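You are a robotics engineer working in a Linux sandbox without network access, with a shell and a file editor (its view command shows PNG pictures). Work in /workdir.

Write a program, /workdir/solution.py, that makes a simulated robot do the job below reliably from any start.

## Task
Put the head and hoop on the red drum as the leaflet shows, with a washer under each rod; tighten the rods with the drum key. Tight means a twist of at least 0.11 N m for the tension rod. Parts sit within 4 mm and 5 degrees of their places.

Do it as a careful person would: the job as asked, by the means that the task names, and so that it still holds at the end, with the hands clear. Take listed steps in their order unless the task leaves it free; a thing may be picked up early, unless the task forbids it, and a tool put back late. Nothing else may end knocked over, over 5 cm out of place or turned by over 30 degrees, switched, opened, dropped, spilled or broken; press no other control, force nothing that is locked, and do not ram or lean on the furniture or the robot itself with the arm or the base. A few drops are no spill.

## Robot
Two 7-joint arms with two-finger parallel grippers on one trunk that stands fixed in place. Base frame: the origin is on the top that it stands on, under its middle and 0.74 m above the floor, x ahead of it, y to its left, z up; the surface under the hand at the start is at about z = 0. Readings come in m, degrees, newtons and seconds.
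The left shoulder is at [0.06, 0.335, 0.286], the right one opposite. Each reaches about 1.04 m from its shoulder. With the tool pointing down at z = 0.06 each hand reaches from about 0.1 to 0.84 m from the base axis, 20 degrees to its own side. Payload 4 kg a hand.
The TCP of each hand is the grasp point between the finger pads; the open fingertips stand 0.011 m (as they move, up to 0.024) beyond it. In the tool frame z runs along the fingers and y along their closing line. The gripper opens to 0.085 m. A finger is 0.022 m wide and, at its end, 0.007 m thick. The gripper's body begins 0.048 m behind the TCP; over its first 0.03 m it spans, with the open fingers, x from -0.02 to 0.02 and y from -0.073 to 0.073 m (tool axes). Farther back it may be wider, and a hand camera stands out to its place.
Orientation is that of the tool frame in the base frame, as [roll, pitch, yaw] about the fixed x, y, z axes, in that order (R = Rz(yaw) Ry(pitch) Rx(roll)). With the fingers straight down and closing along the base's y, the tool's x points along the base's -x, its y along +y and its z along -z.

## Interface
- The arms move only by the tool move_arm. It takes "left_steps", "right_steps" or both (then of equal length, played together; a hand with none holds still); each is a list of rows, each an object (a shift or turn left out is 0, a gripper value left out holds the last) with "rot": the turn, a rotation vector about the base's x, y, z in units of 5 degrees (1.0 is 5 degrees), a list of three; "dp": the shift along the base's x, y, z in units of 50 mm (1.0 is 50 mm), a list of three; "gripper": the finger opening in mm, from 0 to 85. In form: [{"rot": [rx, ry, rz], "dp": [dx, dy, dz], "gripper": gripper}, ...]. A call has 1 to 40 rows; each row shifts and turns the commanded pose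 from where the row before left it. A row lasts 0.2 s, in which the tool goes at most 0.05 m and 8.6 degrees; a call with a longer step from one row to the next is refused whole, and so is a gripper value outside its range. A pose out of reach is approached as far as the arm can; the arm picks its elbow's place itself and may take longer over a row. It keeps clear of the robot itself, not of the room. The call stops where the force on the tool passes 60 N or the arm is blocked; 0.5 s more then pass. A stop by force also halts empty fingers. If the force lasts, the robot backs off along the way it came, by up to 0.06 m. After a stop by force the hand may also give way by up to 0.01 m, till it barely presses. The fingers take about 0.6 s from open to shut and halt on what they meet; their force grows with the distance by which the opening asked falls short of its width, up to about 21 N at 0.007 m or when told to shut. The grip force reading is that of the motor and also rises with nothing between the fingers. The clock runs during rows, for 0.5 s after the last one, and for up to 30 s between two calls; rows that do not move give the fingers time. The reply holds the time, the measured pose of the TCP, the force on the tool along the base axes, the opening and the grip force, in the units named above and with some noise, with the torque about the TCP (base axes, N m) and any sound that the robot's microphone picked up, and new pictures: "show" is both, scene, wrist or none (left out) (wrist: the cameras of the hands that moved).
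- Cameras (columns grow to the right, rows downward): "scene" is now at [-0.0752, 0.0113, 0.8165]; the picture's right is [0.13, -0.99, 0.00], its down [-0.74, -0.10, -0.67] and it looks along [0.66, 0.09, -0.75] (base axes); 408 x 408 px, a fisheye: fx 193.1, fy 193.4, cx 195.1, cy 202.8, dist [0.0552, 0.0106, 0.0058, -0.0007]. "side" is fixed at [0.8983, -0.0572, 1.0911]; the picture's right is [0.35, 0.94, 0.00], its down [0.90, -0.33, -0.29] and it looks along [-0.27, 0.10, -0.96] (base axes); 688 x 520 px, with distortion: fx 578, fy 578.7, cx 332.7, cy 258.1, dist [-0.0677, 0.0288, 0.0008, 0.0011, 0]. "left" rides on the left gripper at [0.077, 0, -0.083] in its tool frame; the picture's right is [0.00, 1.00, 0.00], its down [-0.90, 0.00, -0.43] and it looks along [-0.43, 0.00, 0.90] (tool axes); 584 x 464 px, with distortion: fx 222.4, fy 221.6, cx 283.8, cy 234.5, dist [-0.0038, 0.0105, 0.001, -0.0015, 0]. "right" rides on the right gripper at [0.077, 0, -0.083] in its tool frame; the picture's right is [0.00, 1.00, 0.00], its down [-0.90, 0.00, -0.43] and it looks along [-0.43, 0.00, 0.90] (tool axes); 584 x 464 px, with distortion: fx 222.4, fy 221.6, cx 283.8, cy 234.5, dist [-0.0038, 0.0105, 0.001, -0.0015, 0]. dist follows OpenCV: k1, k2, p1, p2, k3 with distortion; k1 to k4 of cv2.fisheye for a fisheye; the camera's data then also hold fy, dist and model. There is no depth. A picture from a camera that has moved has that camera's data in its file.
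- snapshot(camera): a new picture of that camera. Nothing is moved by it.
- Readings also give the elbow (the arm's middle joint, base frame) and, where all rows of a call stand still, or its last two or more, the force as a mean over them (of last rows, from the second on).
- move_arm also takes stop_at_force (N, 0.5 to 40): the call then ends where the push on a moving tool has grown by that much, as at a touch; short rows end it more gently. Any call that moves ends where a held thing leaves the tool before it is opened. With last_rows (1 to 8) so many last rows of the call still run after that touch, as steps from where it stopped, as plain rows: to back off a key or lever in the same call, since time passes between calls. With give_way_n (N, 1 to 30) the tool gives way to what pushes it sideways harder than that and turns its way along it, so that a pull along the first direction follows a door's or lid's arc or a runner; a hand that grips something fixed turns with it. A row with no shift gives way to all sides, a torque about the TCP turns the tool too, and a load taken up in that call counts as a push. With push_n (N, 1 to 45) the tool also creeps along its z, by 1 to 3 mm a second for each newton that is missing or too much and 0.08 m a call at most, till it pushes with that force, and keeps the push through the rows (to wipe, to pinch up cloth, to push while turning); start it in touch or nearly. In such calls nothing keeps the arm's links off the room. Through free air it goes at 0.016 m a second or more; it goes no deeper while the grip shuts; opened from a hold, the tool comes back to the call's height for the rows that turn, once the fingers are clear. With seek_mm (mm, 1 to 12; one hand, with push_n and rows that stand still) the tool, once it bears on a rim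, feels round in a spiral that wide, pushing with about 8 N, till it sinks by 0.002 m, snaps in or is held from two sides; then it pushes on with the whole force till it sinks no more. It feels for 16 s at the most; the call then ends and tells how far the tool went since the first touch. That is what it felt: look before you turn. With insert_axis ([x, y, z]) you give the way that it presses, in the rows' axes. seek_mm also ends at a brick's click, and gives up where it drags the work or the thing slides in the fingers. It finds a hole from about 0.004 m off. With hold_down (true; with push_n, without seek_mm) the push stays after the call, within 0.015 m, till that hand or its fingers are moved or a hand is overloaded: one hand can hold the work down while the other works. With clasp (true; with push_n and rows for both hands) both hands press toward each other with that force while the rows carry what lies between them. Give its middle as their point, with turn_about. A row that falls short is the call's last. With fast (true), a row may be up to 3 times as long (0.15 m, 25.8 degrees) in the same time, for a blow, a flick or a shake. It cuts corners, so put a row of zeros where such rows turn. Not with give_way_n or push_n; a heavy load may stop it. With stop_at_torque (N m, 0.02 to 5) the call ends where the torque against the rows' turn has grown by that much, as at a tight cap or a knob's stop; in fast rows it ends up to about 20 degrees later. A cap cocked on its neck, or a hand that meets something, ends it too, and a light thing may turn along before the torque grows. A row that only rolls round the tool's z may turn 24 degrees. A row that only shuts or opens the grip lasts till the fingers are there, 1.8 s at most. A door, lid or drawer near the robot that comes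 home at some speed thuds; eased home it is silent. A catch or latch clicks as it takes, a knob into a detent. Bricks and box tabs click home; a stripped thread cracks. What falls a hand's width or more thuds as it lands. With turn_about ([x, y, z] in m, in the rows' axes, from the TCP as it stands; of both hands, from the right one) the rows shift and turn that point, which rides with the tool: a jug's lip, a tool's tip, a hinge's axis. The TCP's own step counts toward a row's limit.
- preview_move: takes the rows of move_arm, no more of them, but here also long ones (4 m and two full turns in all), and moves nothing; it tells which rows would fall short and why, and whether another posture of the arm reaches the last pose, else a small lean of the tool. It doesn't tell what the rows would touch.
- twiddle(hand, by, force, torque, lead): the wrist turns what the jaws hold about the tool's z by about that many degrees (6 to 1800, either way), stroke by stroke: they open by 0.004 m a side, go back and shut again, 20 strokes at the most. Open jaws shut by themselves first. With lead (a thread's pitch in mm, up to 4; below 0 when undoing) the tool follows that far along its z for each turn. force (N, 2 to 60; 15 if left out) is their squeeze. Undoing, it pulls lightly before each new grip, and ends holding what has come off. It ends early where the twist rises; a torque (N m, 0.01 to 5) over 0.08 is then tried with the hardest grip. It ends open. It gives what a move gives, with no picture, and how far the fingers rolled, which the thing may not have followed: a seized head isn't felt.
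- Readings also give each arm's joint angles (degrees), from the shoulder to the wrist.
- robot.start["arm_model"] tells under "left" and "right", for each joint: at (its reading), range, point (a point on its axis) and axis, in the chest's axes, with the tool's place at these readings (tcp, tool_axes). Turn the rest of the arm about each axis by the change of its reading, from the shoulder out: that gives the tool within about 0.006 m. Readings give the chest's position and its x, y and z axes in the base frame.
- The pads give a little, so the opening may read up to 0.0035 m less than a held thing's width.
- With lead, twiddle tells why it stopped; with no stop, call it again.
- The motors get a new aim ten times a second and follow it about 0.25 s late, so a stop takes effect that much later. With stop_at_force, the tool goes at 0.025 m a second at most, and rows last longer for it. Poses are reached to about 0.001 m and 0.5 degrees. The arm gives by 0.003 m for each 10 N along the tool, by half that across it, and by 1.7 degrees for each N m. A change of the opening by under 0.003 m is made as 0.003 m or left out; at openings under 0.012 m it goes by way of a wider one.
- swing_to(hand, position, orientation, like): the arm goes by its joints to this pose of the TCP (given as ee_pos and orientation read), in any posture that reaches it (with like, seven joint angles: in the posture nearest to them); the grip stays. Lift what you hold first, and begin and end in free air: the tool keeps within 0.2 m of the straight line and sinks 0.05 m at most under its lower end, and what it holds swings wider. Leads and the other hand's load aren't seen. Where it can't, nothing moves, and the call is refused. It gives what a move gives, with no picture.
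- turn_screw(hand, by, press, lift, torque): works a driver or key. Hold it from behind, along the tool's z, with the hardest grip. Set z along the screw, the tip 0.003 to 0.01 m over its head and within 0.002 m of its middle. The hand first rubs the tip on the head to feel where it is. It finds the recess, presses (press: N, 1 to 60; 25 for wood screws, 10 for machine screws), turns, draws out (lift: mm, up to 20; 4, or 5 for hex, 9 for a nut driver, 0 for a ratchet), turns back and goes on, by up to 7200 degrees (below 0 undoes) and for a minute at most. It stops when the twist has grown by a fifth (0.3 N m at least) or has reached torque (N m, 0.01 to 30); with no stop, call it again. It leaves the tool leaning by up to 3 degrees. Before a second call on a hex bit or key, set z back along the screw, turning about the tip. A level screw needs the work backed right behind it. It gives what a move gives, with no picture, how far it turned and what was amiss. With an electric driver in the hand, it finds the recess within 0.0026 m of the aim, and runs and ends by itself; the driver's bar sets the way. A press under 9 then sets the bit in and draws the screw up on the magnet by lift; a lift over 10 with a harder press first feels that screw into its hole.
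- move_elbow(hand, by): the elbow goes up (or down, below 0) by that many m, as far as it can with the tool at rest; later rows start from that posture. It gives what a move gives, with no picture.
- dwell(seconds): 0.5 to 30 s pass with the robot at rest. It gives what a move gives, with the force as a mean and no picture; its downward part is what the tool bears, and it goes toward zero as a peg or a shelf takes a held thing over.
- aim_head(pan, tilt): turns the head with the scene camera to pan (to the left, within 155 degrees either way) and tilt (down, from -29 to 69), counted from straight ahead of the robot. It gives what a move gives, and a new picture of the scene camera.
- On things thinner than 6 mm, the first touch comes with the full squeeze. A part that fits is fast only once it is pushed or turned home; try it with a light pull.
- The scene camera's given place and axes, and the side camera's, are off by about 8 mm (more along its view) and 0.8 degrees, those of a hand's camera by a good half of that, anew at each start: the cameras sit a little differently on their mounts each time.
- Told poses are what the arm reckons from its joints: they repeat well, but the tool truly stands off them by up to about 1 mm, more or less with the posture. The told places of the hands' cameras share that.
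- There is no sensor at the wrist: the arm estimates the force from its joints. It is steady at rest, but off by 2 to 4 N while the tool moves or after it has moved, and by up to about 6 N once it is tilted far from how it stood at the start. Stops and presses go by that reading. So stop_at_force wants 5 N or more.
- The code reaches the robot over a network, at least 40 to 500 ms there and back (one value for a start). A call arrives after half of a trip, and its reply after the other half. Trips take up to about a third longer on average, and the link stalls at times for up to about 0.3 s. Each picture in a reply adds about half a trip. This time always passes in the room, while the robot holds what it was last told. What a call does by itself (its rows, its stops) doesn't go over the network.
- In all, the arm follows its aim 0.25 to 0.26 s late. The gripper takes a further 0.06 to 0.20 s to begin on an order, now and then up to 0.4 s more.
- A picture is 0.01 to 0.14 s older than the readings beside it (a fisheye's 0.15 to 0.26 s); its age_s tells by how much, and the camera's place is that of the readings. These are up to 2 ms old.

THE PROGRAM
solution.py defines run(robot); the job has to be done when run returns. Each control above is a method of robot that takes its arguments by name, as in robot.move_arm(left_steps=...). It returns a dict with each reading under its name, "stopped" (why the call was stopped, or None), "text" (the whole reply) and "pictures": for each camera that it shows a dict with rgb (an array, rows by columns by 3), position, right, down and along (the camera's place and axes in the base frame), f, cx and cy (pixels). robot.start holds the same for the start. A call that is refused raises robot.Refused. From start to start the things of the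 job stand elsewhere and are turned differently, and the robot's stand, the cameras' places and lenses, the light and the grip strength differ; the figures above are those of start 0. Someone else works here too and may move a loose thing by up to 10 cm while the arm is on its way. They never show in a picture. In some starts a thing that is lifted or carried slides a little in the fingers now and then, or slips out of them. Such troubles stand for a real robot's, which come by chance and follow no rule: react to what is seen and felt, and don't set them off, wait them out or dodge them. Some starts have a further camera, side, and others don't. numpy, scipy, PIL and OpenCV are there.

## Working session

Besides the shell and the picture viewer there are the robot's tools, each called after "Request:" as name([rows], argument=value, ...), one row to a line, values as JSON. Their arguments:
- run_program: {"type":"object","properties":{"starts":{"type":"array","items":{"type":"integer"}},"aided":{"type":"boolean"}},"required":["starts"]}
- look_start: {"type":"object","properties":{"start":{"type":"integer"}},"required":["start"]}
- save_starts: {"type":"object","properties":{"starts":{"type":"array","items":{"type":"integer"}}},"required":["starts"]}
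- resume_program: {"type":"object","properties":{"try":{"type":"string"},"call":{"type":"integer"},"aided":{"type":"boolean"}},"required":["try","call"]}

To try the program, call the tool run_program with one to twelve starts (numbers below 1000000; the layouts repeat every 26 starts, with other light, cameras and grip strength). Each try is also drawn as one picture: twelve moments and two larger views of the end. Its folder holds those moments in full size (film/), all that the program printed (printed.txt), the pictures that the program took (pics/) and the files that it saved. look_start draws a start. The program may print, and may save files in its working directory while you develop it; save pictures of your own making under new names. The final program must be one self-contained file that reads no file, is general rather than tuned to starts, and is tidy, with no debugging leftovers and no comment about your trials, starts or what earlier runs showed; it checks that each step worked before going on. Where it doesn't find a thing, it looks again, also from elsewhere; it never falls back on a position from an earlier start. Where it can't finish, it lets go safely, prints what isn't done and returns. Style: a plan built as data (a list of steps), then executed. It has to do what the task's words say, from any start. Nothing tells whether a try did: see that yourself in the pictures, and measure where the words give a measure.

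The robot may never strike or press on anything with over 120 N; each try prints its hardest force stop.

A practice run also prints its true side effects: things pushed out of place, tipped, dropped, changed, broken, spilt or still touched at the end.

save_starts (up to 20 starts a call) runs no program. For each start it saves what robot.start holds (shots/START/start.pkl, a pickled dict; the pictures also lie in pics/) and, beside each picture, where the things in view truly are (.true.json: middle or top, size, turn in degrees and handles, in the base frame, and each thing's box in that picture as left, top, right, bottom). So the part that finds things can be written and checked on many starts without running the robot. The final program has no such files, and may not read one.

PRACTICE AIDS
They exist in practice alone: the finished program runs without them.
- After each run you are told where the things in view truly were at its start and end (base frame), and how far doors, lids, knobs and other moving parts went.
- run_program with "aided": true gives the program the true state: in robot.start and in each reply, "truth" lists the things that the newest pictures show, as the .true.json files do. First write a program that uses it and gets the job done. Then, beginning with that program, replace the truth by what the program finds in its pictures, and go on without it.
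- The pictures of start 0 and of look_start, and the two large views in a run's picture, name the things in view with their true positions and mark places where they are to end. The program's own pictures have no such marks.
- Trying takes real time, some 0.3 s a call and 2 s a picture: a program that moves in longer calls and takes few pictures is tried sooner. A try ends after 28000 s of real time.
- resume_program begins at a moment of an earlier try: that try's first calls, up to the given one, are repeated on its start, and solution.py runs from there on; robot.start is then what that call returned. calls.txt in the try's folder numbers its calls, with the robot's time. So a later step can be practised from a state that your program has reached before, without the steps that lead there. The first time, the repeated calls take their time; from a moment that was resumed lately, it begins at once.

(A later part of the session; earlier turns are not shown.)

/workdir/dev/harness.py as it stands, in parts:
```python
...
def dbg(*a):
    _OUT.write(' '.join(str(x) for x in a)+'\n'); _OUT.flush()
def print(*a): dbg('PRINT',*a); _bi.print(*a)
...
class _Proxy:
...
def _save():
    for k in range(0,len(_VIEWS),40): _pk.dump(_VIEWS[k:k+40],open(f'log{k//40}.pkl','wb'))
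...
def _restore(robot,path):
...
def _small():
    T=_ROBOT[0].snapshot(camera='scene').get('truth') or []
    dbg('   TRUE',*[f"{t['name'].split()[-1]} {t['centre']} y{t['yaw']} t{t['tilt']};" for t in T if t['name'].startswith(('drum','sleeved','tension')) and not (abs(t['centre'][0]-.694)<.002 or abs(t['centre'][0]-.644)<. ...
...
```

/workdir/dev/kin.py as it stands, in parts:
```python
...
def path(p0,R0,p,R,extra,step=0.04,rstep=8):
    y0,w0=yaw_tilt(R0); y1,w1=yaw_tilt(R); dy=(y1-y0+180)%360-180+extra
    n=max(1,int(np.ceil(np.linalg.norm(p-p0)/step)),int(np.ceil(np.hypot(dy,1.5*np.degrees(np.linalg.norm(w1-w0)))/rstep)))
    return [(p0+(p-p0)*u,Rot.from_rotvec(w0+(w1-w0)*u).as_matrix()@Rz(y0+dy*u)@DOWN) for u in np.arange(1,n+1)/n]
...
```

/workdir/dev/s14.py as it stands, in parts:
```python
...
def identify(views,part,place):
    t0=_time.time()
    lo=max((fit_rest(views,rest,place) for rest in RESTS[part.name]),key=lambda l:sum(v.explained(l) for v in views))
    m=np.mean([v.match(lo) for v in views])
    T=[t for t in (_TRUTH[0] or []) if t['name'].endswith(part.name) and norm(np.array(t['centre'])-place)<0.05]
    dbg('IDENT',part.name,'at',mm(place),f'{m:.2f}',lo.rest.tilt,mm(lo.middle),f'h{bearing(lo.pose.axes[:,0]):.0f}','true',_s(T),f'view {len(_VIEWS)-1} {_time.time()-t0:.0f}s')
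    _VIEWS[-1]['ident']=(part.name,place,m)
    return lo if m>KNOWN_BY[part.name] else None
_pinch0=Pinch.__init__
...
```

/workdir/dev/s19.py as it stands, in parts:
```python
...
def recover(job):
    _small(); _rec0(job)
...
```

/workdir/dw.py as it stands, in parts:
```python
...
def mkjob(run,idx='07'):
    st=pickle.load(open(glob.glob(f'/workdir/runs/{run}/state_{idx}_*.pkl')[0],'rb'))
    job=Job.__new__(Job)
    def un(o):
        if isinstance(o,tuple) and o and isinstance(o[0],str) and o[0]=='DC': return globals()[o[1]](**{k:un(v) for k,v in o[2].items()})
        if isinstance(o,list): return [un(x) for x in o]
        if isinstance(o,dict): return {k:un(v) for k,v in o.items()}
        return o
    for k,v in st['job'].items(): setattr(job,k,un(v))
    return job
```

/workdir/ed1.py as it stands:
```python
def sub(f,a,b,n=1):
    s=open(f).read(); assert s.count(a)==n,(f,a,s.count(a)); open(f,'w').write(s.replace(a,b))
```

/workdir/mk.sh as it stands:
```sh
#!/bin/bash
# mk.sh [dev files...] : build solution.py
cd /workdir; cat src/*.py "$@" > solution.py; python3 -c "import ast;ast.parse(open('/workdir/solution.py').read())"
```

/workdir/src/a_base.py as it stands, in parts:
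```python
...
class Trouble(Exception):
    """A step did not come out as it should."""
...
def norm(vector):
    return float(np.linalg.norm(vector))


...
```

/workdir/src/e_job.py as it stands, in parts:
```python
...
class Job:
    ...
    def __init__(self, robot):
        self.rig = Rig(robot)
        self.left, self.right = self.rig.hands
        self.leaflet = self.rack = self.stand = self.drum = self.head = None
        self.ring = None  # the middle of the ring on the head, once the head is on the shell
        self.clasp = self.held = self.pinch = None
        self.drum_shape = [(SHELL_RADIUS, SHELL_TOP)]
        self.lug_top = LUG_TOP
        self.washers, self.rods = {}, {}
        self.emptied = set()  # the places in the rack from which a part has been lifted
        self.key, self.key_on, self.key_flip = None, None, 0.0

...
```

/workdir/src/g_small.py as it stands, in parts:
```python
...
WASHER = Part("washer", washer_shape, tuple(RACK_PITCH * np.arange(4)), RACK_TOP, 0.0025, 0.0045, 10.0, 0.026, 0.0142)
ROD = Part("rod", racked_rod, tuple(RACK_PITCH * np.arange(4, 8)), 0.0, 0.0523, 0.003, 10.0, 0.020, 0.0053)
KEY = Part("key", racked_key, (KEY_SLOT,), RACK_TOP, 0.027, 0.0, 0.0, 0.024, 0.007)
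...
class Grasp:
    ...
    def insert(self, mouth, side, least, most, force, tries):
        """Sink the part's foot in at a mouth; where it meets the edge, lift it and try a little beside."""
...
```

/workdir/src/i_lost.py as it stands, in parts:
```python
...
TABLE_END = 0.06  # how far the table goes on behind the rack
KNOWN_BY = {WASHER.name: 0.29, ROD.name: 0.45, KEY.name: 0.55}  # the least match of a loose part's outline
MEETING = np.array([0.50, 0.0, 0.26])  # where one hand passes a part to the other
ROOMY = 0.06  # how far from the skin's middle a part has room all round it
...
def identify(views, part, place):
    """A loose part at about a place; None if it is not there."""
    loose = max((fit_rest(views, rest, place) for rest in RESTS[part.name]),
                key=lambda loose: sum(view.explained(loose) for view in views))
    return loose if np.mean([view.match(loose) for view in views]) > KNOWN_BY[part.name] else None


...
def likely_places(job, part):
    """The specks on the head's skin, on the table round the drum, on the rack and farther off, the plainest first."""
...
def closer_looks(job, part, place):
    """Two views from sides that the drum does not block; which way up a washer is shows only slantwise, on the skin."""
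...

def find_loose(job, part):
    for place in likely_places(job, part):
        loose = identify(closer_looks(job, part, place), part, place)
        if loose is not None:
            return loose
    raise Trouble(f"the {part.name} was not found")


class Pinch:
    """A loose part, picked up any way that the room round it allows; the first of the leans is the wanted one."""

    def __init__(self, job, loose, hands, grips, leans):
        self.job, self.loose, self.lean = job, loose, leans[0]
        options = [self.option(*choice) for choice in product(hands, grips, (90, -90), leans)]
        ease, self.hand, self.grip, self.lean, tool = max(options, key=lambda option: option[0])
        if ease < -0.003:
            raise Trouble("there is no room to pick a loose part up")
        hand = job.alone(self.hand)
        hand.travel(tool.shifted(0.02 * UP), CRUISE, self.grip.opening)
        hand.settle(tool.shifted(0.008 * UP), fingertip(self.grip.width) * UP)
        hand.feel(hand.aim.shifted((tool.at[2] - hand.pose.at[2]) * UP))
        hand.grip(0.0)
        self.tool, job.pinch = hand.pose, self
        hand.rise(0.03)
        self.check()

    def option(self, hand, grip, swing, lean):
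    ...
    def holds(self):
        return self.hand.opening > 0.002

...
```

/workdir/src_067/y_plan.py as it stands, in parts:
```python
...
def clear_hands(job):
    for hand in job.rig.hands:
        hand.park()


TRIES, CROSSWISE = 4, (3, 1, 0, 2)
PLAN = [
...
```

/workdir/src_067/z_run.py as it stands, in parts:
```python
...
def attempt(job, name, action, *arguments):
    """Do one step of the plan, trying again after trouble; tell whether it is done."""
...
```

```bash
cd /workdir; cat > /tmp/e2.py <<'E'
import sys; sys.path.insert(0,'/workdir')
from ed1 import sub
f='src/i_lost.py'
sub(f,'''    """A loose part at about a place; None if it is not there."""
''','''    """The likeliest pose of a loose part at about a place, and its match as a share of a sure one."""
''')
sub(f,'''    return loose if np.mean([view.match(loose) for view in views]) > KNOWN_BY[part.name] else None
''','''    return loose, np.mean([view.match(loose) for view in views]) / KNOWN_BY[part.name]
''')
sub(f,'''def find_loose(job, part):
    for place in likely_places(job, part):
        loose = identify(closer_looks(job, part, place), part, place)
        if loose is not None:
            return loose
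    raise Trouble(f"the {part.name} was not found")
''','''def find_loose(job, part):
    """The first sure sight of a part, else the best fair one; a place counts less once the fingers found it empty."""
    best, most = None, FAIR_MATCH
    for place in likely_places(job, part):
        loose, match = identify(closer_looks(job, part, place), part, place)
        match *= 0.7 ** sum(norm(loose.middle - empty) < 0.03 for empty in job.pinched_in_vain)
        if match > 1:
            return loose
        if match > most:
            best, most = loose, match
    if best is None:
        raise Trouble(f"the {part.name} was not found")
    return best
''')
sub(f,'''KNOWN_BY = {WASHER.name: 0.29, ROD.name: 0.45, KEY.name: 0.55}  # the least match of a loose part's outline
''','''KNOWN_BY = {WASHER.name: 0.29, ROD.name: 0.45, KEY.name: 0.55}  # a sure match of a loose part's outline
FAIR_MATCH = 0.7  # the share of that which is worth feeling for
''')
sub(f,'''        self.tool, job.pinch = hand.pose, self
''','''        self.tool, job.pinch = hand.pose, self
        if not self.holds():
            job.pinched_in_vain.append(loose.middle)
''')
sub('src/e_job.py','''        self.key, self.key_on''','''        self.pinched_in_vain = []  # the places where the fingers felt for a loose part and shut on nothing
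        self.key, self.key_on''')
sub('src/y_plan.py','TRIES, CROSSWISE = 4,','TRIES, CROSSWISE = 6,')
sub('dev/s14.py','return lo if m>KNOWN_BY[part.name] else None','return lo,m/KNOWN_BY[part.name]')
sub('dev/s21.py','return lo if m>KNOWN_BY[part.name] else None','return lo,m/KNOWN_BY[part.name]')
E
python3 /tmp/e2.py; python3 unused.py; grep -n "^STEP\|DROP" runs/075_start40/out.txt | head -20; ls runs/075_start40 | grep state; grep -n "resume\|_restore" dev/*.py | grep -v harness | tail -5 | cut -c1-250
```

```text
unused ['run']
rod_shape ['eye']
bare_ear ['eye']
rack_end ['eye']
model ['view']
attrs []
undefined set()
long []
1:STEP 0 ready the arms real 0 robot 0.0
4:STEP 1 find the head real 9 robot 13.5
15:STEP 2 measure the right camera real 15 robot 20.4
35:STEP 3 find the leaflet and the rack real 40 robot 47.5
43:STEP 4 put the head on the shell real 51 robot 54.4
79:STEP 5 measure the left camera real 105 robot 109.6
100:STEP 6 put the hoop on the head real 136 robot 142.6
150:STEP 7 washer 0 real 204 robot 200.3
168:DROP washer lug [616.4, 65.0, 102.1] [('her', [0.617, 0.065, 0.097], 109.0, 0)]
215:STEP 8 washer 1 real 288 robot 276.7
235:STEP 9 washer 2 real 322 robot 306.0
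254:STEP 10 washer 3 real 355 robot 335.0
275:STEP 11 rod 0 real 391 robot 365.8
303:STEP 12 rod 1 real 452 robot 411.7
330:STEP 13 rod 2 real 510 robot 457.2
342:DROP rod fall 3 near [694.0, 58.9, 210.0]
625:STEP 14 rod 3 real 1008 robot 946.8
645:DROP rod lug [539.8, -88.4, 102.8] [('her', [0.539, -0.089, 0.097], -74.0, 0), ('rod', [0.539, -0.089, 0.09], 2.0, 0)]
835:STEP 15 key 0 real 1430 robot 1261.0
846:DROP key fall 4 near [666.6, 125.3, 190.0]
state_06_104.pkl
state_07_149.pkl
state_08_166.pkl
state_09_182.pkl
state_10_200.pkl
state_11_225.pkl
state_12_249.pkl
state_13_475.pkl
state_14_641.pkl
state_15_692.pkl
state_16_724.pkl
state_18_776.pkl
dev/s3.py:2:    robot=_ROBOT[0]=_Proxy(robot); job=_restore(robot,'/workdir/runs/021_start2/state_07*')
dev/s4.py:2:    robot=_ROBOT[0]=_Proxy(robot); job=_restore(robot,'/workdir/runs/021_start2/state_07*')
dev/s5.py:4:    robot=_ROBOT[0]=_Proxy(robot); job=_restore(robot,'/workdir/runs/023_start2/state_15*'); _W[0]=300
dev/s6.py:2:    robot=_ROBOT[0]=_Proxy(robot); job=_restore(robot,'/workdir/runs/023_start2/state_15*'); _W[0]=400
dev/s7.py:9:    robot=_ROBOT[0]=_Proxy(robot); job=_restore(robot,'/workdir/runs/029_start2/state_20*'); _W[0]=400; t0=_time.time()
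```

```bash
cd /workdir; sed -n 338,346p runs/075_start40/out.txt | cut -c1-200; sed -n 258,264p runs/075_start40/calls.txt | cut -c1-160
cat > dev/s22.py <<'E'
def run(robot):
    _MOST[0]=500; _LONGEST[0]=1200
    robot=_ROBOT[0]=_Proxy(robot); job=_JOB[0]=_restore(robot,'/workdir/runs/075_start40/state_12_*')
    for h in job.rig.hands: h.aim=h.pose
    try:
        recover(job); dbg('RESULT',attempt(job,'rod 2',put_rod,2)); clear_hands(job); _small()
    except Exception: dbg('FAIL',_tb.format_exc())
    _save()
E
./mk.sh dev/harness.py dev/s14.py dev/s22.py
```

```text
  #256 t=477.7 4 l [693.8, 59.2, 77.2] [179.7, -10.0, 0.2] F[-1.4, 0.1, 0.4] Tz-0.15 w19.9 q7=-49.9 
  #257 t=478.9 1 l [693.8, 59.2, 77.4] [179.7, -10.0, 0.2] F[-1.0, 0.2, 0.6] Tz-0.14 w5.3 q7=-49.9 
  #258 t=481.2 8 l [693.2, 59.3, 122.0] [179.7, -10.0, 0.2] F[0.3, 2.0, -0.5] Tz-0.11 w5.3 q7=-47.7 
  #259 t=483.8 10 l [652.8, 50.1, 210.1] [-177.5, -6.7, -23.0] F[-0.8, -0.3, -1.3] Tz-0.3 w14.0 q7=-24.8 
DROP rod fall 3 near [694.0, 58.9, 210.0]
  #260 t=484.8 1 l [652.9, 50.1, 209.9] [-177.5, -6.7, -23.0] F[-1.0, -0.3, -1.4] Tz-0.28 w0.0 q7=-24.8 
PRINT rod 2: forced slip
  #261 t=486.1 1 l [652.9, 50.1, 209.9] [-177.5, -6.7, -23.0] F[-1.2, -0.5, -1.5] Tz-0.28 w16.1 q7=-24.8 
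  #262 t=487.3 3 l [652.5, 50.7, 240.2] [-177.5, -6.7, -23.0] F[-0.6, 1.1, -1.6] Tz-0.16 w16.1 q7=-23.4 
258 481.2 s move_arm
259 483.8 s move_arm
260 484.8 s move_arm
261 486.1 s move_arm
262 487.3 s move_arm
263 488.3 s move_arm
264 489.5 s move_arm
```

Request:
resume_program(try="075_start40", call=262, aided=true)

```text
start 40: the program ran to its end; ended at 1234 s after 338 calls; force stops 0; side effects: none; picture: runs/076_start40/film.png
truly, at the start (base frame, m): drum shell middle [0.502, 0.027, 0.05], turned 63.0 degrees; drum head middle [0.56, -0.295, 0.069], turned 90.0 degrees; drum hoop middle [0.559, 0.332, 0.015], turned 176.0 degrees; sleeved washer middle [0.694, -0.17, 0.033], turned 90.0 degrees; sleeved washer middle [0.694, -0.132, 0.033], turned 90.0 degrees; sleeved washer middle [0.694, -0.094, 0.033], turned 90.0 degrees; sleeved washer middle [0.694, -0.056, 0.033], turned 90.0 degrees; tension rod middle [0.694, -0.018, 0.03], turned 90.0 degrees; tension rod middle [0.694, 0.02, 0.03], turned 90.0 degrees; tension rod middle [0.694, 0.058, 0.03], turned 90.0 degrees; tension rod middle [0.694, 0.096, 0.03], turned 90.0 degrees; leaflet middle [0.227, -0.042, 0.133], turned 92.0 degrees; drum key middle [0.694, 0.145, 0.05], turned -180.0 degrees
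truly, at the end (base frame, m): drum shell middle [0.502, 0.027, 0.05], turned 63.0 degrees; drum head middle [0.502, 0.028, 0.093], turned 90.0 degrees; drum hoop middle [0.501, 0.027, 0.098], turned -117.0 degrees; sleeved washer middle [0.617, 0.065, 0.097], turned 108.0 degrees; sleeved washer middle [0.464, 0.143, 0.097], turned -162.0 degrees; sleeved washer middle [0.386, -0.01, 0.097], turned -72.0 degrees; sleeved washer middle [0.539, -0.089, 0.097], turned -72.0 degrees; tension rod middle [0.618, 0.065, 0.09], turned 108.0 degrees; tension rod middle [0.464, 0.143, 0.09], turned -162.0 degrees; tension rod middle [0.386, -0.011, 0.09], turned -73.0 degrees; tension rod middle [0.694, 0.096, 0.03], turned 90.0 degrees; yellow patch lead middle [0.415, 0.532, 0.004]; microphone barrel middle [0.34, -0.63, 0.052], turned -90.0 degrees; yellow patch plug middle [0.276, 0.508, 0.008], turned -90.0 degrees; yellow patch plug middle [0.276, 0.556, 0.008], turned -90.0 degrees; green patch lead middle [0.415, 0.625, 0.004]
rod 2: a loose part is not in the fingers
rod 2: a part slipped from the fingers
rod 2: a loose part is not in the fingers
```

```bash
cd /workdir; cp final_067.py solution.py; grep -E "DROP|RETRIEVE|IDENT|PINCH|GOT|RESULT|PRINT|FAIL|GAVE" runs/076_start40/out.txt | grep -v "true \[\]" | cut -c1-200; grep -B5 "slipped from" runs/076_start40/out.txt | cut -c1-260
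```

```text
RETRIEVE rod left real 530
IDENT rod at [649.9, 84.1, 0.0] 0.37 (87, 0, 0) [646.6, 80.5, 4.0] h-57 true [('rod', [0.649, 0.081, 0.004], 120.0, 87)] view 17 3s
IDENT rod at [670.3, 88.9, 30.0] 0.62 (87, 0, 0) [673.6, 72.4, 34.0] h-178 true [('rod', [0.649, 0.081, 0.004], 120.0, 87), ('rod', [0.694, 0.096, 0.03], 90.0, 0)] view 22 3s
PRINT rod 2: a loose part is not in the fingers
RETRIEVE rod left real 684
IDENT rod at [648.4, 82.8, 0.0] 0.51 (87, 0, 0) [649.0, 82.2, 4.0] h125 true [('rod', [0.649, 0.081, 0.004], 120.0, 87)] view 40 3s
PRINT rod 2: a part slipped from the fingers
RETRIEVE rod left real 804
IDENT rod at [648.6, 84.4, 0.0] 0.43 (87, 0, 0) [647.3, 83.9, 4.0] h113 true [('rod', [0.647, 0.082, 0.004], 113.0, 87)] view 58 4s
IDENT rod at [670.6, 86.7, 30.0] 0.57 (87, 0, 0) [673.6, 80.9, 34.0] h-179 true [('rod', [0.647, 0.082, 0.004], 113.0, 87), ('rod', [0.694, 0.096, 0.03], 90.0, 0)] view 63 4s
PRINT rod 2: a loose part is not in the fingers
RETRIEVE rod left real 968
IDENT rod at [646.8, 84.0, 0.0] 0.46 (87, 0, 0) [646.7, 82.9, 4.0] h118 true [('rod', [0.647, 0.082, 0.004], 113.0, 87)] view 83 3s
IDENT rod at [670.2, 87.1, 30.0] 0.52 (87, 0, 0) [673.7, 84.0, 34.0] h-0 true [('rod', [0.647, 0.082, 0.004], 113.0, 87), ('rod', [0.694, 0.096, 0.03], 90.0, 0)] view 88 3s
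PINCH left Grip(point=(0, 0.036), line=0, width=0.0048, slant=0, inset=0.007) lean 20 w4.9
IDENT rod at [493.2, 28.5, 101.5] 0.77 (87, 0, 0) [501.3, 29.3, 105.5] h-92 true [('rod', [0.501, 0.028, 0.106], -94.0, 87)] view 93 3s
PINCH right Grip(point=(0, 0.028), line=0, width=0.0048, slant=0, inset=0.007) lean 0 w5.3
GOT rod foot [499.8, 0.2, 262.3] w7.7 [('rod', [0.499, 0.0, 0.291], 123.0, 0)] real 1140
RESULT True
  #380 t=773.0 3 l [652.3, 85.2, 35.5] [-179.9, 10.3, 9.8] F[-2.6, -0.3, -2.1] Tz-0.21 w28.7 q7=-48.9 
  #381 t=774.2 3 l [651.2, 85.4, 33.9] [-179.9, 10.4, 9.8] F[-1.7, 0.1, -2.6] Tz-0.12 w28.7 q7=-49.1 
  #382 t=775.6 4 l [651.7, 85.0, 28.4] [179.9, 10.4, 9.8] F[-1.4, -0.2, -0.2] Tz-0.06 w28.7 q7=-49.0 
  #383 t=777.0 1 l [652.0, 84.3, 32.0] [179.8, 10.2, 9.8] F[-2.1, -2.6, 5.0] Tz-0.28 w0.0 q7=-49.1 
  #384 t=778.1 3 l [651.3, 85.3, 57.0] [179.9, 10.3, 9.8] F[-1.6, 0.5, -1.5] Tz-0.35 w0.0 q7=-48.7 >> stopped in row 3 (left hand): the held thing left the tool; the commanded pose is now the measured one
PRINT rod 2: a part slipped from the fingers
```

```bash
cd /workdir; ./mk.sh; cp solution.py cand_077.py; rm -rf src_077; cp -r src src_077; python3 -m pyflakes solution.py 2>&1 | head; grep -nE "open\(|pickle|truth|dbg|start [0-9]|TODO" solution.py; wc -l solution.py; python3 -c "import solution; print(len(solution.PLAN))"
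```

```text
python3.13: No module named pyflakes
1008:    def open(self):
1019:        self.open()
1066:    clasp.open()
1130:    clasp.open()
2217 solution.py
25
```

Request:
run_program(starts=[105,106,107,108,109,110,111,112,113,114,115,116])

```text
start 105: the program ran to its end; ended at 1199 s after 602 calls; force stops 0; side effects: none; picture: runs/077_start105/film.png
truly, at the start (base frame, m): drum shell middle [0.506, 0.005, 0.05], turned 104.0 degrees; drum head middle [0.56, -0.295, 0.069], turned 90.0 degrees; drum hoop middle [0.568, 0.319, 0.015], turned 94.0 degrees; sleeved washer middle [0.694, -0.17, 0.033], turned 90.0 degrees; sleeved washer middle [0.694, -0.132, 0.033], turned 90.0 degrees; sleeved washer middle [0.694, -0.094, 0.033], turned 90.0 degrees; sleeved washer middle [0.694, -0.056, 0.033], turned 90.0 degrees; tension rod middle [0.694, -0.018, 0.03], turned 90.0 degrees; tension rod middle [0.694, 0.02, 0.03], turned 90.0 degrees; tension rod middle [0.694, 0.058, 0.03], turned 90.0 degrees; tension rod middle [0.694, 0.096, 0.03], turned 90.0 degrees; leaflet middle [0.209, 0.021, 0.133], turned 84.0 degrees
truly, at the end (base frame, m): drum shell middle [0.505, 0.006, 0.05], turned 103.0 degrees; drum head middle [0.505, 0.006, 0.093], turned 90.0 degrees; drum hoop middle [0.505, 0.007, 0.098], turned 104.0 degrees; sleeved washer middle [0.569, 0.11, 0.097], turned 147.0 degrees; sleeved washer middle [0.402, 0.07, 0.097], turned -123.0 degrees; sleeved washer middle [0.442, -0.097, 0.097], turned -33.0 degrees; sleeved washer middle [0.609, -0.057, 0.097], turned -33.0 degrees; tension rod middle [0.569, 0.11, 0.083], turned 98.0 degrees; tension rod middle [0.401, 0.07, 0.083], turned -168.0 degrees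; tension rod middle [0.442, -0.098, 0.083], turned -83.0 degrees; tension rod middle [0.609, -0.058, 0.083], turned -3.0 degrees; yellow patch lead middle [0.415, 0.532, 0.004]; microphone barrel middle [0.34, -0.63, 0.052], turned -90.0 degrees; yellow patch plug middle [0.276, 0.508, 0.008], turned -90.0 degrees; yellow patch plug middle [0.276, 0.556, 0.008], turned -90.0 degrees; green patch lead middle [0.415, 0.625, 0.004]
The drum is assembled.

start 106: the program ran to its end; ended at 1292 s after 651 calls; force stops 0; side effects: none; picture: runs/077_start106/film.png
truly, at the start (base frame, m): drum shell middle [0.515, -0.062, 0.05], turned -4.0 degrees; drum head middle [0.56, -0.295, 0.069], turned 90.0 degrees; drum hoop middle [0.538, 0.319, 0.015], turned 178.0 degrees; sleeved washer middle [0.694, -0.17, 0.033], turned 90.0 degrees; sleeved washer middle [0.694, -0.132, 0.033], turned 90.0 degrees; sleeved washer middle [0.694, -0.094, 0.033], turned 90.0 degrees; sleeved washer middle [0.694, -0.056, 0.033], turned 90.0 degrees; tension rod middle [0.694, -0.018, 0.03], turned 90.0 degrees; tension rod middle [0.694, 0.02, 0.03], turned 90.0 degrees; tension rod middle [0.694, 0.058, 0.03], turned 90.0 degrees; tension rod middle [0.694, 0.096, 0.03], turned 90.0 degrees; leaflet middle [0.277, 0.101, 0.133], turned 88.0 degrees; drum key middle [0.694, 0.145, 0.05], turned -180.0 degrees
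truly, at the end (base frame, m): drum shell middle [0.514, -0.061, 0.05], turned -5.0 degrees; drum head middle [0.514, -0.06, 0.093], turned 73.0 degrees; drum hoop middle [0.514, -0.06, 0.098], turned 175.0 degrees; sleeved washer middle [0.608, 0.018, 0.097], turned 126.0 degrees; sleeved washer middle [0.436, 0.033, 0.097], turned -142.0 degrees; sleeved washer middle [0.421, -0.139, 0.097], turned -51.0 degrees; sleeved washer middle [0.593, -0.153, 0.097], turned 39.0 degrees; tension rod middle [0.608, 0.018, 0.083], turned 74.0 degrees; tension rod middle [0.436, 0.033, 0.083], turned 163.0 degrees; tension rod middle [0.421, -0.139, 0.083], turned -103.0 degrees; tension rod middle [0.593, -0.154, 0.083], turned -16.0 degrees; yellow patch lead middle [0.415, 0.532, 0.004]; microphone barrel middle [0.34, -0.63, 0.052], turned -90.0 degrees; yellow patch plug middle [0.276, 0.508, 0.008], turned -90.0 degrees; yellow patch plug middle [0.276, 0.556, 0.008], turned -90.0 degrees; green patch lead middle [0.415, 0.625, 0.004]
The drum is assembled.

start 107: the program ran to its end; ended at 1222 s after 599 calls; force stops 0; side effects: none; picture: runs/077_start107/film.png
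truly, at the start (base frame, m): drum shell middle [0.504, -0.006, 0.05], turned -119.0 degrees; drum head middle [0.56, -0.295, 0.069], turned 90.0 degrees; drum hoop middle [0.506, 0.3, 0.015], turned 21.0 degrees; sleeved washer middle [0.694, -0.17, 0.033], turned 90.0 degrees; sleeved washer middle [0.694, -0.132, 0.033], turned 90.0 degrees; sleeved washer middle [0.694, -0.094, 0.033], turned 90.0 degrees; sleeved washer middle [0.694, -0.056, 0.033], turned 90.0 degrees; tension rod middle [0.694, -0.018, 0.03], turned 90.0 degrees; tension rod middle [0.694, 0.02, 0.03], turned 90.0 degrees; tension rod middle [0.694, 0.058, 0.03], turned 90.0 degrees; tension rod middle [0.694, 0.096, 0.03], turned 90.0 degrees; leaflet middle [0.199, -0.042, 0.133], turned 97.0 degrees; drum key middle [0.694, 0.145, 0.05], turned -180.0 degrees
truly, at the end (base frame, m): drum shell middle [0.504, -0.005, 0.05], turned -119.0 degrees; drum head middle [0.505, -0.005, 0.093], turned 89.0 degrees; drum hoop middle [0.505, -0.005, 0.098], turned 61.0 degrees; sleeved washer middle [0.622, 0.029, 0.097], turned 103.0 degrees; sleeved washer middle [0.47, 0.112, 0.097], turned -167.0 degrees; sleeved washer middle [0.388, -0.039, 0.097], turned -73.0 degrees; sleeved washer middle [0.539, -0.122, 0.097], turned -42.0 degrees; tension rod middle [0.621, 0.03, 0.083], turned 57.0 degrees; tension rod middle [0.47, 0.112, 0.083], turned 155.0 degrees; tension rod middle [0.387, -0.039, 0.083], turned -124.0 degrees; tension rod middle [0.539, -0.122, 0.083], turned -38.0 degrees; yellow patch lead middle [0.415, 0.532, 0.004]; microphone barrel middle [0.34, -0.63, 0.052], turned -90.0 degrees; yellow patch plug middle [0.276, 0.508, 0.008], turned -90.0 degrees; yellow patch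 plug middle [0.276, 0.556, 0.008], turned -90.0 degrees; green patch lead middle [0.415, 0.625, 0.004]
The drum is assembled.

start 108: the program ran to its end; ended at 633 s after 362 calls; force stops 0; side effects: none; picture: runs/077_start108/film.png
truly, at the start (base frame, m): drum shell middle [0.458, -0.027, 0.05], turned -130.0 degrees; drum head middle [0.51, -0.295, 0.069], turned 90.0 degrees; drum hoop middle [0.539, 0.334, 0.015], turned -98.0 degrees; sleeved washer middle [0.644, -0.17, 0.033], turned 90.0 degrees; sleeved washer middle [0.644, -0.132, 0.033], turned 90.0 degrees; sleeved washer middle [0.644, -0.094, 0.033], turned 90.0 degrees; sleeved washer middle [0.644, -0.056, 0.033], turned 90.0 degrees; tension rod middle [0.644, -0.018, 0.03], turned 90.0 degrees; tension rod middle [0.644, 0.02, 0.03], turned 90.0 degrees; tension rod middle [0.644, 0.058, 0.03], turned 90.0 degrees; tension rod middle [0.644, 0.096, 0.03], turned 90.0 degrees; drum key middle [0.644, 0.145, 0.05], turned -180.0 degrees; leaflet middle [0.188, 0.048, 0.133], turned 85.0 degrees
truly, at the end (base frame, m): drum shell middle [0.456, -0.019, 0.05], turned -130.0 degrees; drum head middle [0.456, -0.019, 0.093], turned 92.0 degrees; drum hoop middle [0.457, -0.02, 0.102], turned -130.0 degrees; sleeved washer middle [0.578, -0.009, 0.102], turned 94.0 degrees; sleeved washer middle [0.313, 0.009, 0.007], turned -83.0 degrees; sleeved washer middle [0.335, -0.03, 0.101], turned -85.0 degrees; sleeved washer middle [0.467, -0.14, 0.099], turned -23.0 degrees; tension rod middle [0.578, -0.008, 0.09], turned 96.0 degrees; tension rod middle [0.452, 0.105, 0.092], turned 136.0 degrees; tension rod middle [0.335, -0.03, 0.09], turned -85.0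 degrees; tension rod middle [0.45, -0.232, 0.004], turned -111.0 degrees; yellow patch lead middle [0.365, 0.532, 0.004]; microphone barrel middle [0.29, -0.63, 0.052], turned -90.0 degrees; green patch lead middle [0.365, 0.625, 0.004]; yellow patch plug middle [0.226, 0.508, 0.008], turned -90.0 degrees; yellow patch plug middle [0.226, 0.556, 0.008], turned -90.0 degrees
put rod 4 into its lug: the rod did not go in
put rod 4 into its lug: the rod did not go in
put rod 4 into its lug: the rod is no longer in the fingers
put rod 4 into its lug: the drum's lugs were not found
put rod 4 into its lug: the drum's lugs were not found
put rod 4 into its lug: the drum's lugs were not found
Not done: put rod 4 into its lug; run rod 1 down; run rod 2 down; run rod 3 down; run rod 4 down; tighten rod 4; tighten rod 2; tighten rod 1; tighten rod 3; put the key back; move the hands clear

start 109: the program ran to its end; ended at 1385 s after 645 calls; force stops 0; side effects: none; picture: runs/077_start109/film.png
truly, at the start (base frame, m): drum shell middle [0.534, -0.065, 0.05], turned -87.0 degrees; drum head middle [0.56, -0.295, 0.069], turned 90.0 degrees; drum hoop middle [0.487, 0.29, 0.015], turned 176.0 degrees; sleeved washer middle [0.694, -0.17, 0.033], turned 90.0 degrees; sleeved washer middle [0.694, -0.132, 0.033], turned 90.0 degrees; sleeved washer middle [0.694, -0.094, 0.033], turned 90.0 degrees; sleeved washer middle [0.694, -0.056, 0.033], turned 90.0 degrees; tension rod middle [0.694, -0.018, 0.03], turned 90.0 degrees; tension rod middle [0.694, 0.02, 0.03], turned 90.0 degrees; tension rod middle [0.694, 0.058, 0.03], turned 90.0 degrees; tension rod middle [0.694, 0.096, 0.03], turned 90.0 degrees; leaflet middle [0.26, -0.121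, 0.133], turned 99.0 degrees; drum key middle [0.694, 0.145, 0.05], turned -180.0 degrees
truly, at the end (base frame, m): drum shell middle [0.534, -0.065, 0.05], turned -87.0 degrees; drum head middle [0.535, -0.065, 0.093], turned 78.0 degrees; drum hoop middle [0.535, -0.064, 0.098], turned -177.0 degrees; sleeved washer middle [0.616, 0.026, 0.097], turned 137.0 degrees; sleeved washer middle [0.444, 0.018, 0.097], turned -134.0 degrees; sleeved washer middle [0.452, -0.155, 0.097], turned -43.0 degrees; sleeved washer middle [0.624, -0.146, 0.097], turned 46.0 degrees; tension rod middle [0.616, 0.025, 0.083], turned 89.0 degrees; tension rod middle [0.444, 0.017, 0.083], turned 179.0 degrees; tension rod middle [0.452, -0.155, 0.083], turned -76.0 degrees; tension rod middle [0.624, -0.147, 0.083], turned -9.0 degrees; yellow patch lead middle [0.415, 0.532, 0.004]; microphone barrel middle [0.34, -0.63, 0.052], turned -90.0 degrees; yellow patch plug middle [0.276, 0.508, 0.008], turned -90.0 degrees; yellow patch plug middle [0.276, 0.556, 0.008], turned -90.0 degrees; green patch lead middle [0.415, 0.625, 0.004]
The drum is assembled.

start 110: the program ran to its end; ended at 1613 s after 694 calls; force stops 0; side effects: none; picture: runs/077_start110/film.png
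truly, at the start (base frame, m): drum shell middle [0.485, 0.038, 0.05], turned -109.0 degrees; drum head middle [0.56, -0.295, 0.069], turned 90.0 degrees; drum hoop middle [0.547, 0.34, 0.015], turned -26.0 degrees; sleeved washer middle [0.694, -0.17, 0.033], turned 90.0 degrees; sleeved washer middle [0.694, -0.132, 0.033], turned 90.0 degrees; sleeved washer middle [0.694, -0.094, 0.033], turned 90.0 degrees; sleeved washer middle [0.694, -0.056, 0.033], turned 90.0 degrees; tension rod middle [0.694, -0.018, 0.03], turned 90.0 degrees; tension rod middle [0.694, 0.02, 0.03], turned 90.0 degrees; tension rod middle [0.694, 0.058, 0.03], turned 90.0 degrees; tension rod middle [0.694, 0.096, 0.03], turned 90.0 degrees; leaflet middle [0.241, -0.033, 0.133], turned 88.0 degrees; drum key middle [0.694, 0.145, 0.05], turned -180.0 degrees
truly, at the end (base frame, m): drum shell middle [0.484, 0.038, 0.05], turned -109.0 degrees; drum head middle [0.483, 0.038, 0.093], turned 89.0 degrees; drum hoop middle [0.484, 0.038, 0.098], turned -19.0 degrees; sleeved washer middle [0.593, 0.092, 0.097], turned 25.0 degrees; sleeved washer middle [0.43, 0.148, 0.097], turned -150.0 degrees; sleeved washer middle [0.375, -0.015, 0.097], turned -63.0 degrees; sleeved washer middle [0.537, -0.071, 0.097], turned -66.0 degrees; tension rod middle [0.594, 0.091, 0.083], turned 67.0 degrees; tension rod middle [0.43, 0.147, 0.083], turned 165.0 degrees; tension rod middle [0.374, -0.016, 0.083], turned -114.0 degrees; tension rod middle [0.537, -0.072, 0.083], turned -30.0 degrees; yellow patch lead middle [0.415, 0.532, 0.004]; microphone barrel middle [0.34, -0.63, 0.052], turned -90.0 degrees; yellow patch plug middle [0.276, 0.508, 0.008], turned -90.0 degrees; green patch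 lead middle [0.415, 0.625, 0.004]; yellow patch plug middle [0.276, 0.556, 0.008], turned -90.0 degrees
put washer 1 on its ear: a part slipped from the fingers
The drum is assembled.

start 111: the program ran to its end; ended at 1284 s after 648 calls; force stops 0; side effects: none; picture: runs/077_start111/film.png
truly, at the start (base frame, m): drum shell middle [0.504, -0.034, 0.05], turned -89.0 degrees; drum head middle [0.56, -0.295, 0.069], turned 90.0 degrees; drum hoop middle [0.508, 0.229, 0.015], turned -2.0 degrees; sleeved washer middle [0.694, -0.17, 0.033], turned 90.0 degrees; sleeved washer middle [0.694, -0.132, 0.033], turned 90.0 degrees; sleeved washer middle [0.694, -0.094, 0.033], turned 90.0 degrees; sleeved washer middle [0.694, -0.056, 0.033], turned 90.0 degrees; tension rod middle [0.694, -0.018, 0.03], turned 90.0 degrees; tension rod middle [0.694, 0.02, 0.03], turned 90.0 degrees; tension rod middle [0.694, 0.058, 0.03], turned 90.0 degrees; tension rod middle [0.694, 0.096, 0.03], turned 90.0 degrees; leaflet middle [0.241, -0.052, 0.133], turned 96.0 degrees; drum key middle [0.694, 0.145, 0.05], turned -180.0 degrees; yellow patch lead middle [0.415, 0.532, 0.004]
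truly, at the end (base frame, m): drum shell middle [0.504, -0.031, 0.05], turned -89.0 degrees; drum head middle [0.504, -0.032, 0.093], turned 90.0 degrees; drum hoop middle [0.504, -0.031, 0.098], turned 91.0 degrees; sleeved washer middle [0.588, 0.057, 0.097], turned 137.0 degrees; sleeved washer middle [0.416, 0.053, 0.097], turned -137.0 degrees; sleeved washer middle [0.42, -0.119, 0.097], turned -45.0 degrees; sleeved washer middle [0.592, -0.115, 0.097], turned -47.0 degrees; tension rod middle [0.588, 0.057, 0.083], turned 77.0 degrees; tension rod middle [0.416, 0.053, 0.083], turned -177.0 degrees; tension rod middle [0.42, -0.119, 0.083], turned -96.0 degrees; tension rod middle [0.592, -0.115, 0.083], turned -3.0 degrees; yellow patch lead middle [0.415, 0.532, 0.004]; microphone barrel middle [0.34, -0.63, 0.052], turned -90.0 degrees; yellow patch plug middle [0.276, 0.508, 0.008], turned -90.0 degrees; green patch lead middle [0.415, 0.625, 0.004]; yellow patch plug middle [0.276, 0.556, 0.008], turned -90.0 degrees
The drum is assembled.

start 112: the program ran to its end; ended at 1241 s after 599 calls; force stops 0; side effects: none; picture: runs/077_start112/film.png
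truly, at the start (base frame, m): drum shell middle [0.509, 0.024, 0.05], turned -14.0 degrees; drum head middle [0.56, -0.295, 0.069], turned 90.0 degrees; drum hoop middle [0.569, 0.328, 0.015], turned -83.0 degrees; sleeved washer middle [0.694, -0.17, 0.033], turned 90.0 degrees; sleeved washer middle [0.694, -0.132, 0.033], turned 90.0 degrees; sleeved washer middle [0.694, -0.094, 0.033], turned 90.0 degrees; sleeved washer middle [0.694, -0.056, 0.033], turned 90.0 degrees; tension rod middle [0.694, -0.018, 0.03], turned 90.0 degrees; tension rod middle [0.694, 0.02, 0.03], turned 90.0 degrees; tension rod middle [0.694, 0.058, 0.03], turned 90.0 degrees; tension rod middle [0.694, 0.096, 0.03], turned 90.0 degrees; leaflet middle [0.241, -0.016, 0.133], turned 97.0 degrees; drum key middle [0.694, 0.145, 0.05], turned -180.0 degrees
truly, at the end (base frame, m): drum shell middle [0.509, 0.024, 0.05], turned -14.0 degrees; drum head middle [0.508, 0.024, 0.093], turned 90.0 degrees; drum hoop middle [0.509, 0.025, 0.098], turned -104.0 degrees; sleeved washer middle [0.613, 0.088, 0.097], turned 99.0 degrees; sleeved washer middle [0.446, 0.129, 0.097], turned -152.0 degrees; sleeved washer middle [0.405, -0.038, 0.097], turned -61.0 degrees; sleeved washer middle [0.572, -0.08, 0.097], turned -60.0 degrees; tension rod middle [0.614, 0.087, 0.083], turned 71.0 degrees; tension rod middle [0.446, 0.129, 0.083], turned 170.0 degrees; tension rod middle [0.405, -0.039, 0.083], turned -110.0 degrees; tension rod middle [0.572, -0.08, 0.083], turned -31.0 degrees; yellow patch lead middle [0.415, 0.532, 0.004]; microphone barrel middle [0.34, -0.63, 0.052], turned -90.0 degrees; yellow patch plug middle [0.276, 0.508, 0.008], turned -90.0 degrees; green patch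 lead middle [0.415, 0.625, 0.004]; yellow patch plug middle [0.276, 0.556, 0.008], turned -90.0 degrees
The drum is assembled.

start 113: the program ran to its end; ended at 1315 s after 655 calls; force stops 0; side effects: none; picture: runs/077_start113/film.png
truly, at the start (base frame, m): drum shell middle [0.505, -0.049, 0.05], turned -173.0 degrees; drum head middle [0.56, -0.295, 0.069], turned 90.0 degrees; drum hoop middle [0.522, 0.266, 0.015], turned -86.0 degrees; sleeved washer middle [0.694, -0.17, 0.033], turned 90.0 degrees; sleeved washer middle [0.694, -0.132, 0.033], turned 90.0 degrees; sleeved washer middle [0.694, -0.094, 0.033], turned 90.0 degrees; sleeved washer middle [0.694, -0.056, 0.033], turned 90.0 degrees; tension rod middle [0.694, -0.018, 0.03], turned 90.0 degrees; tension rod middle [0.694, 0.02, 0.03], turned 90.0 degrees; tension rod middle [0.694, 0.058, 0.03], turned 90.0 degrees; tension rod middle [0.694, 0.096, 0.03], turned 90.0 degrees; leaflet middle [0.195, 0.001, 0.133], turned 84.0 degrees; drum key middle [0.694, 0.145, 0.05], turned -180.0 degrees
truly, at the end (base frame, m): drum shell middle [0.504, -0.05, 0.05], turned -173.0 degrees; drum head middle [0.504, -0.05, 0.093], turned 74.0 degrees; drum hoop middle [0.504, -0.05, 0.098], turned -83.0 degrees; sleeved washer middle [0.579, 0.047, 0.097], turned 141.0 degrees; sleeved washer middle [0.408, 0.025, 0.097], turned -125.0 degrees; sleeved washer middle [0.429, -0.146, 0.097], turned -39.0 degrees; sleeved washer middle [0.6, -0.124, 0.097], turned -39.0 degrees; tension rod middle [0.579, 0.046, 0.083], turned 76.0 degrees; tension rod middle [0.407, 0.025, 0.083], turned -164.0 degrees; tension rod middle [0.429, -0.146, 0.083], turned -82.0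 degrees; tension rod middle [0.6, -0.125, 0.083], turned -12.0 degrees; yellow patch lead middle [0.415, 0.532, 0.004]; microphone barrel middle [0.34, -0.63, 0.052], turned -90.0 degrees; yellow patch plug middle [0.276, 0.508, 0.008], turned -90.0 degrees; yellow patch plug middle [0.276, 0.556, 0.008], turned -90.0 degrees; green patch lead middle [0.415, 0.625, 0.004]
The drum is assembled.

start 114: the program ran to its end; ended at 1239 s after 600 calls; force stops 0; side effects: none; picture: runs/077_start114/film.png
truly, at the start (base frame, m): drum shell middle [0.506, -0.009, 0.05], turned -132.0 degrees; drum head middle [0.56, -0.295, 0.069], turned 90.0 degrees; drum hoop middle [0.554, 0.332, 0.015], turned -139.0 degrees; sleeved washer middle [0.695, -0.17, 0.033], turned 92.0 degrees; sleeved washer middle [0.694, -0.132, 0.033], turned 90.0 degrees; sleeved washer middle [0.694, -0.094, 0.033], turned 90.0 degrees; sleeved washer middle [0.694, -0.056, 0.033], turned 90.0 degrees; tension rod middle [0.694, -0.018, 0.03], turned 90.0 degrees; tension rod middle [0.694, 0.02, 0.03], turned 90.0 degrees; tension rod middle [0.694, 0.058, 0.03], turned 90.0 degrees; tension rod middle [0.694, 0.096, 0.03], turned 90.0 degrees; leaflet middle [0.215, 0.039, 0.133], turned 82.0 degrees; drum key middle [0.694, 0.145, 0.05], turned -180.0 degrees
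truly, at the end (base frame, m): drum shell middle [0.505, -0.009, 0.05], turned -132.0 degrees; drum head middle [0.505, -0.008, 0.093], turned 90.0 degrees; drum hoop middle [0.505, -0.008, 0.098], turned -132.0 degrees; sleeved washer middle [0.627, -0.003, 0.097], turned 89.0 degrees; sleeved washer middle [0.5, 0.113, 0.097], turned -179.0 degrees; sleeved washer middle [0.384, -0.015, 0.097], turned -88.0 degrees; sleeved washer middle [0.512, -0.13, 0.097], turned -91.0 degrees; tension rod middle [0.627, -0.003, 0.083], turned 44.0 degrees; tension rod middle [0.499, 0.113, 0.083], turned 142.0 degrees; tension rod middle [0.384, -0.015, 0.083], turned -137.0 degrees; tension rod middle [0.512, -0.131, 0.083], turned -51.0 degrees; yellow patch lead middle [0.415, 0.532, 0.004]; microphone barrel middle [0.34, -0.63, 0.052], turned -90.0 degrees; yellow patch plug middle [0.276, 0.508, 0.008], turned -90.0 degrees; green patch lead middle [0.415, 0.625, 0.004]; yellow patch plug middle [0.276, 0.556, 0.008], turned -90.0 degrees
The drum is assembled.

start 115: the program ran to its end; ended at 1441 s after 627 calls; force stops 0; side effects: none; picture: runs/077_start115/film.png
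truly, at the start (base frame, m): drum shell middle [0.506, -0.027, 0.05], turned -25.0 degrees; drum head middle [0.56, -0.295, 0.069], turned 90.0 degrees; drum hoop middle [0.5, 0.294, 0.015], turned 18.0 degrees; sleeved washer middle [0.694, -0.17, 0.033], turned 90.0 degrees; sleeved washer middle [0.694, -0.132, 0.033], turned 90.0 degrees; sleeved washer middle [0.694, -0.094, 0.033], turned 90.0 degrees; sleeved washer middle [0.694, -0.056, 0.033], turned 90.0 degrees; tension rod middle [0.694, -0.018, 0.03], turned 90.0 degrees; tension rod middle [0.694, 0.02, 0.03], turned 90.0 degrees; tension rod middle [0.694, 0.058, 0.03], turned 90.0 degrees; tension rod middle [0.694, 0.096, 0.03], turned 90.0 degrees; drum key middle [0.694, 0.145, 0.05], turned -180.0 degrees; leaflet middle [0.205, -0.015, 0.133], turned 98.0 degrees; yellow patch lead middle [0.415, 0.532, 0.004]; yellow patch plug middle [0.276, 0.508, 0.008], turned -90.0 degrees
truly, at the end (base frame, m): drum shell middle [0.505, -0.026, 0.05], turned -25.0 degrees; drum head middle [0.505, -0.025, 0.093], turned 90.0 degrees; drum hoop middle [0.505, -0.025, 0.098], turned -25.0 degrees; sleeved washer middle [0.619, 0.017, 0.097], turned 109.0 degrees; sleeved washer middle [0.463, 0.089, 0.097], turned -162.0 degrees; sleeved washer middle [0.39, -0.067, 0.097], turned -71.0 degrees; sleeved washer middle [0.547, -0.14, 0.097], turned -71.0 degrees; tension rod middle [0.62, 0.016, 0.083], turned 62.0 degrees; tension rod middle [0.463, 0.089, 0.083], turned 151.0 degrees; tension rod middle [0.39, -0.068, 0.083], turned -111.0 degrees; tension rod middle [0.547, -0.14, 0.083], turned -35.0 degrees; yellow patch lead middle [0.415, 0.532, 0.004]; microphone barrel middle [0.34, -0.63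, 0.052], turned -90.0 degrees; yellow patch plug middle [0.276, 0.508, 0.008], turned -90.0 degrees; green patch lead middle [0.415, 0.625, 0.004]; yellow patch plug middle [0.276, 0.556, 0.008], turned -90.0 degrees
put the hoop on the head: the hoop is no longer where it was
The drum is assembled.

start 116: the program ran to its end; ended at 1191 s after 714 calls; force stops 0; side effects: none; picture: runs/077_start116/film.png
truly, at the start (base frame, m): drum shell middle [0.516, -0.043, 0.05], turned 109.0 degrees; drum head middle [0.56, -0.295, 0.069], turned 90.0 degrees; drum hoop middle [0.525, 0.253, 0.015], turned -172.0 degrees; sleeved washer middle [0.694, -0.17, 0.033], turned 90.0 degrees; sleeved washer middle [0.694, -0.132, 0.033], turned 90.0 degrees; sleeved washer middle [0.694, -0.094, 0.033], turned 90.0 degrees; sleeved washer middle [0.694, -0.056, 0.033], turned 90.0 degrees; tension rod middle [0.694, -0.018, 0.03], turned 90.0 degrees; tension rod middle [0.694, 0.02, 0.03], turned 90.0 degrees; tension rod middle [0.694, 0.058, 0.03], turned 90.0 degrees; tension rod middle [0.694, 0.096, 0.03], turned 90.0 degrees; leaflet middle [0.207, -0.041, 0.133], turned 95.0 degrees; drum key middle [0.694, 0.145, 0.05], turned -180.0 degrees; yellow patch lead middle [0.415, 0.532, 0.004]; yellow patch plug middle [0.276, 0.508, 0.008], turned -90.0 degrees
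truly, at the end (base frame, m): drum shell middle [0.515, -0.04, 0.05], turned 110.0 degrees; drum head middle [0.515, -0.039, 0.093], turned 92.0 degrees; drum hoop middle [0.516, -0.04, 0.098], turned -163.0 degrees; sleeved washer middle [0.573, 0.069, 0.097], turned 152.0 degrees; sleeved washer middle [0.408, 0.017, 0.097], turned -113.0 degrees; sleeved washer middle [0.459, -0.147, 0.097], turned -26.0 degrees; sleeved washer middle [0.623, -0.097, 0.097], turned 62.0 degrees; tension rod middle [0.516, -0.233, 0.03], turned 90.0 degrees; tension rod middle [0.694, 0.02, 0.03], turned 90.0 degrees; tension rod middle [0.694, 0.058, 0.03], turned 90.0 degrees; tension rod middle [0.694, 0.096, 0.03], turned 90.0 degrees; yellow patch lead middle [0.415, 0.532, 0.004]; microphone barrel middle [0.34, -0.63, 0.052], turned -90.0 degrees; yellow patch plug middle [0.276, 0.508, 0.008], turned -90.0 degrees; yellow patch plug middle [0.276, 0.556, 0.008], turned -90.0 degrees; green patch lead middle [0.415, 0.625, 0.004]
put rod 1 into its lug: a rod does not go into its lug
put rod 1 into its lug: a rod does not go into its lug
put rod 1 into its lug: a rod does not go into its lug
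put rod 1 into its lug: a rod does not go into its lug
put rod 1 into its lug: a rod does not go into its lug
put rod 1 into its lug: a rod does not go into its lug
Not done: put rod 1 into its lug; put rod 2 into its lug; put rod 3 into its lug; put rod 4 into its lug; run rod 1 down; run rod 2 down; run rod 3 down; run rod 4 down; tighten rod 4; tighten rod 2; tighten rod 1; tighten rod 3; put the key back; move the hands clear
```

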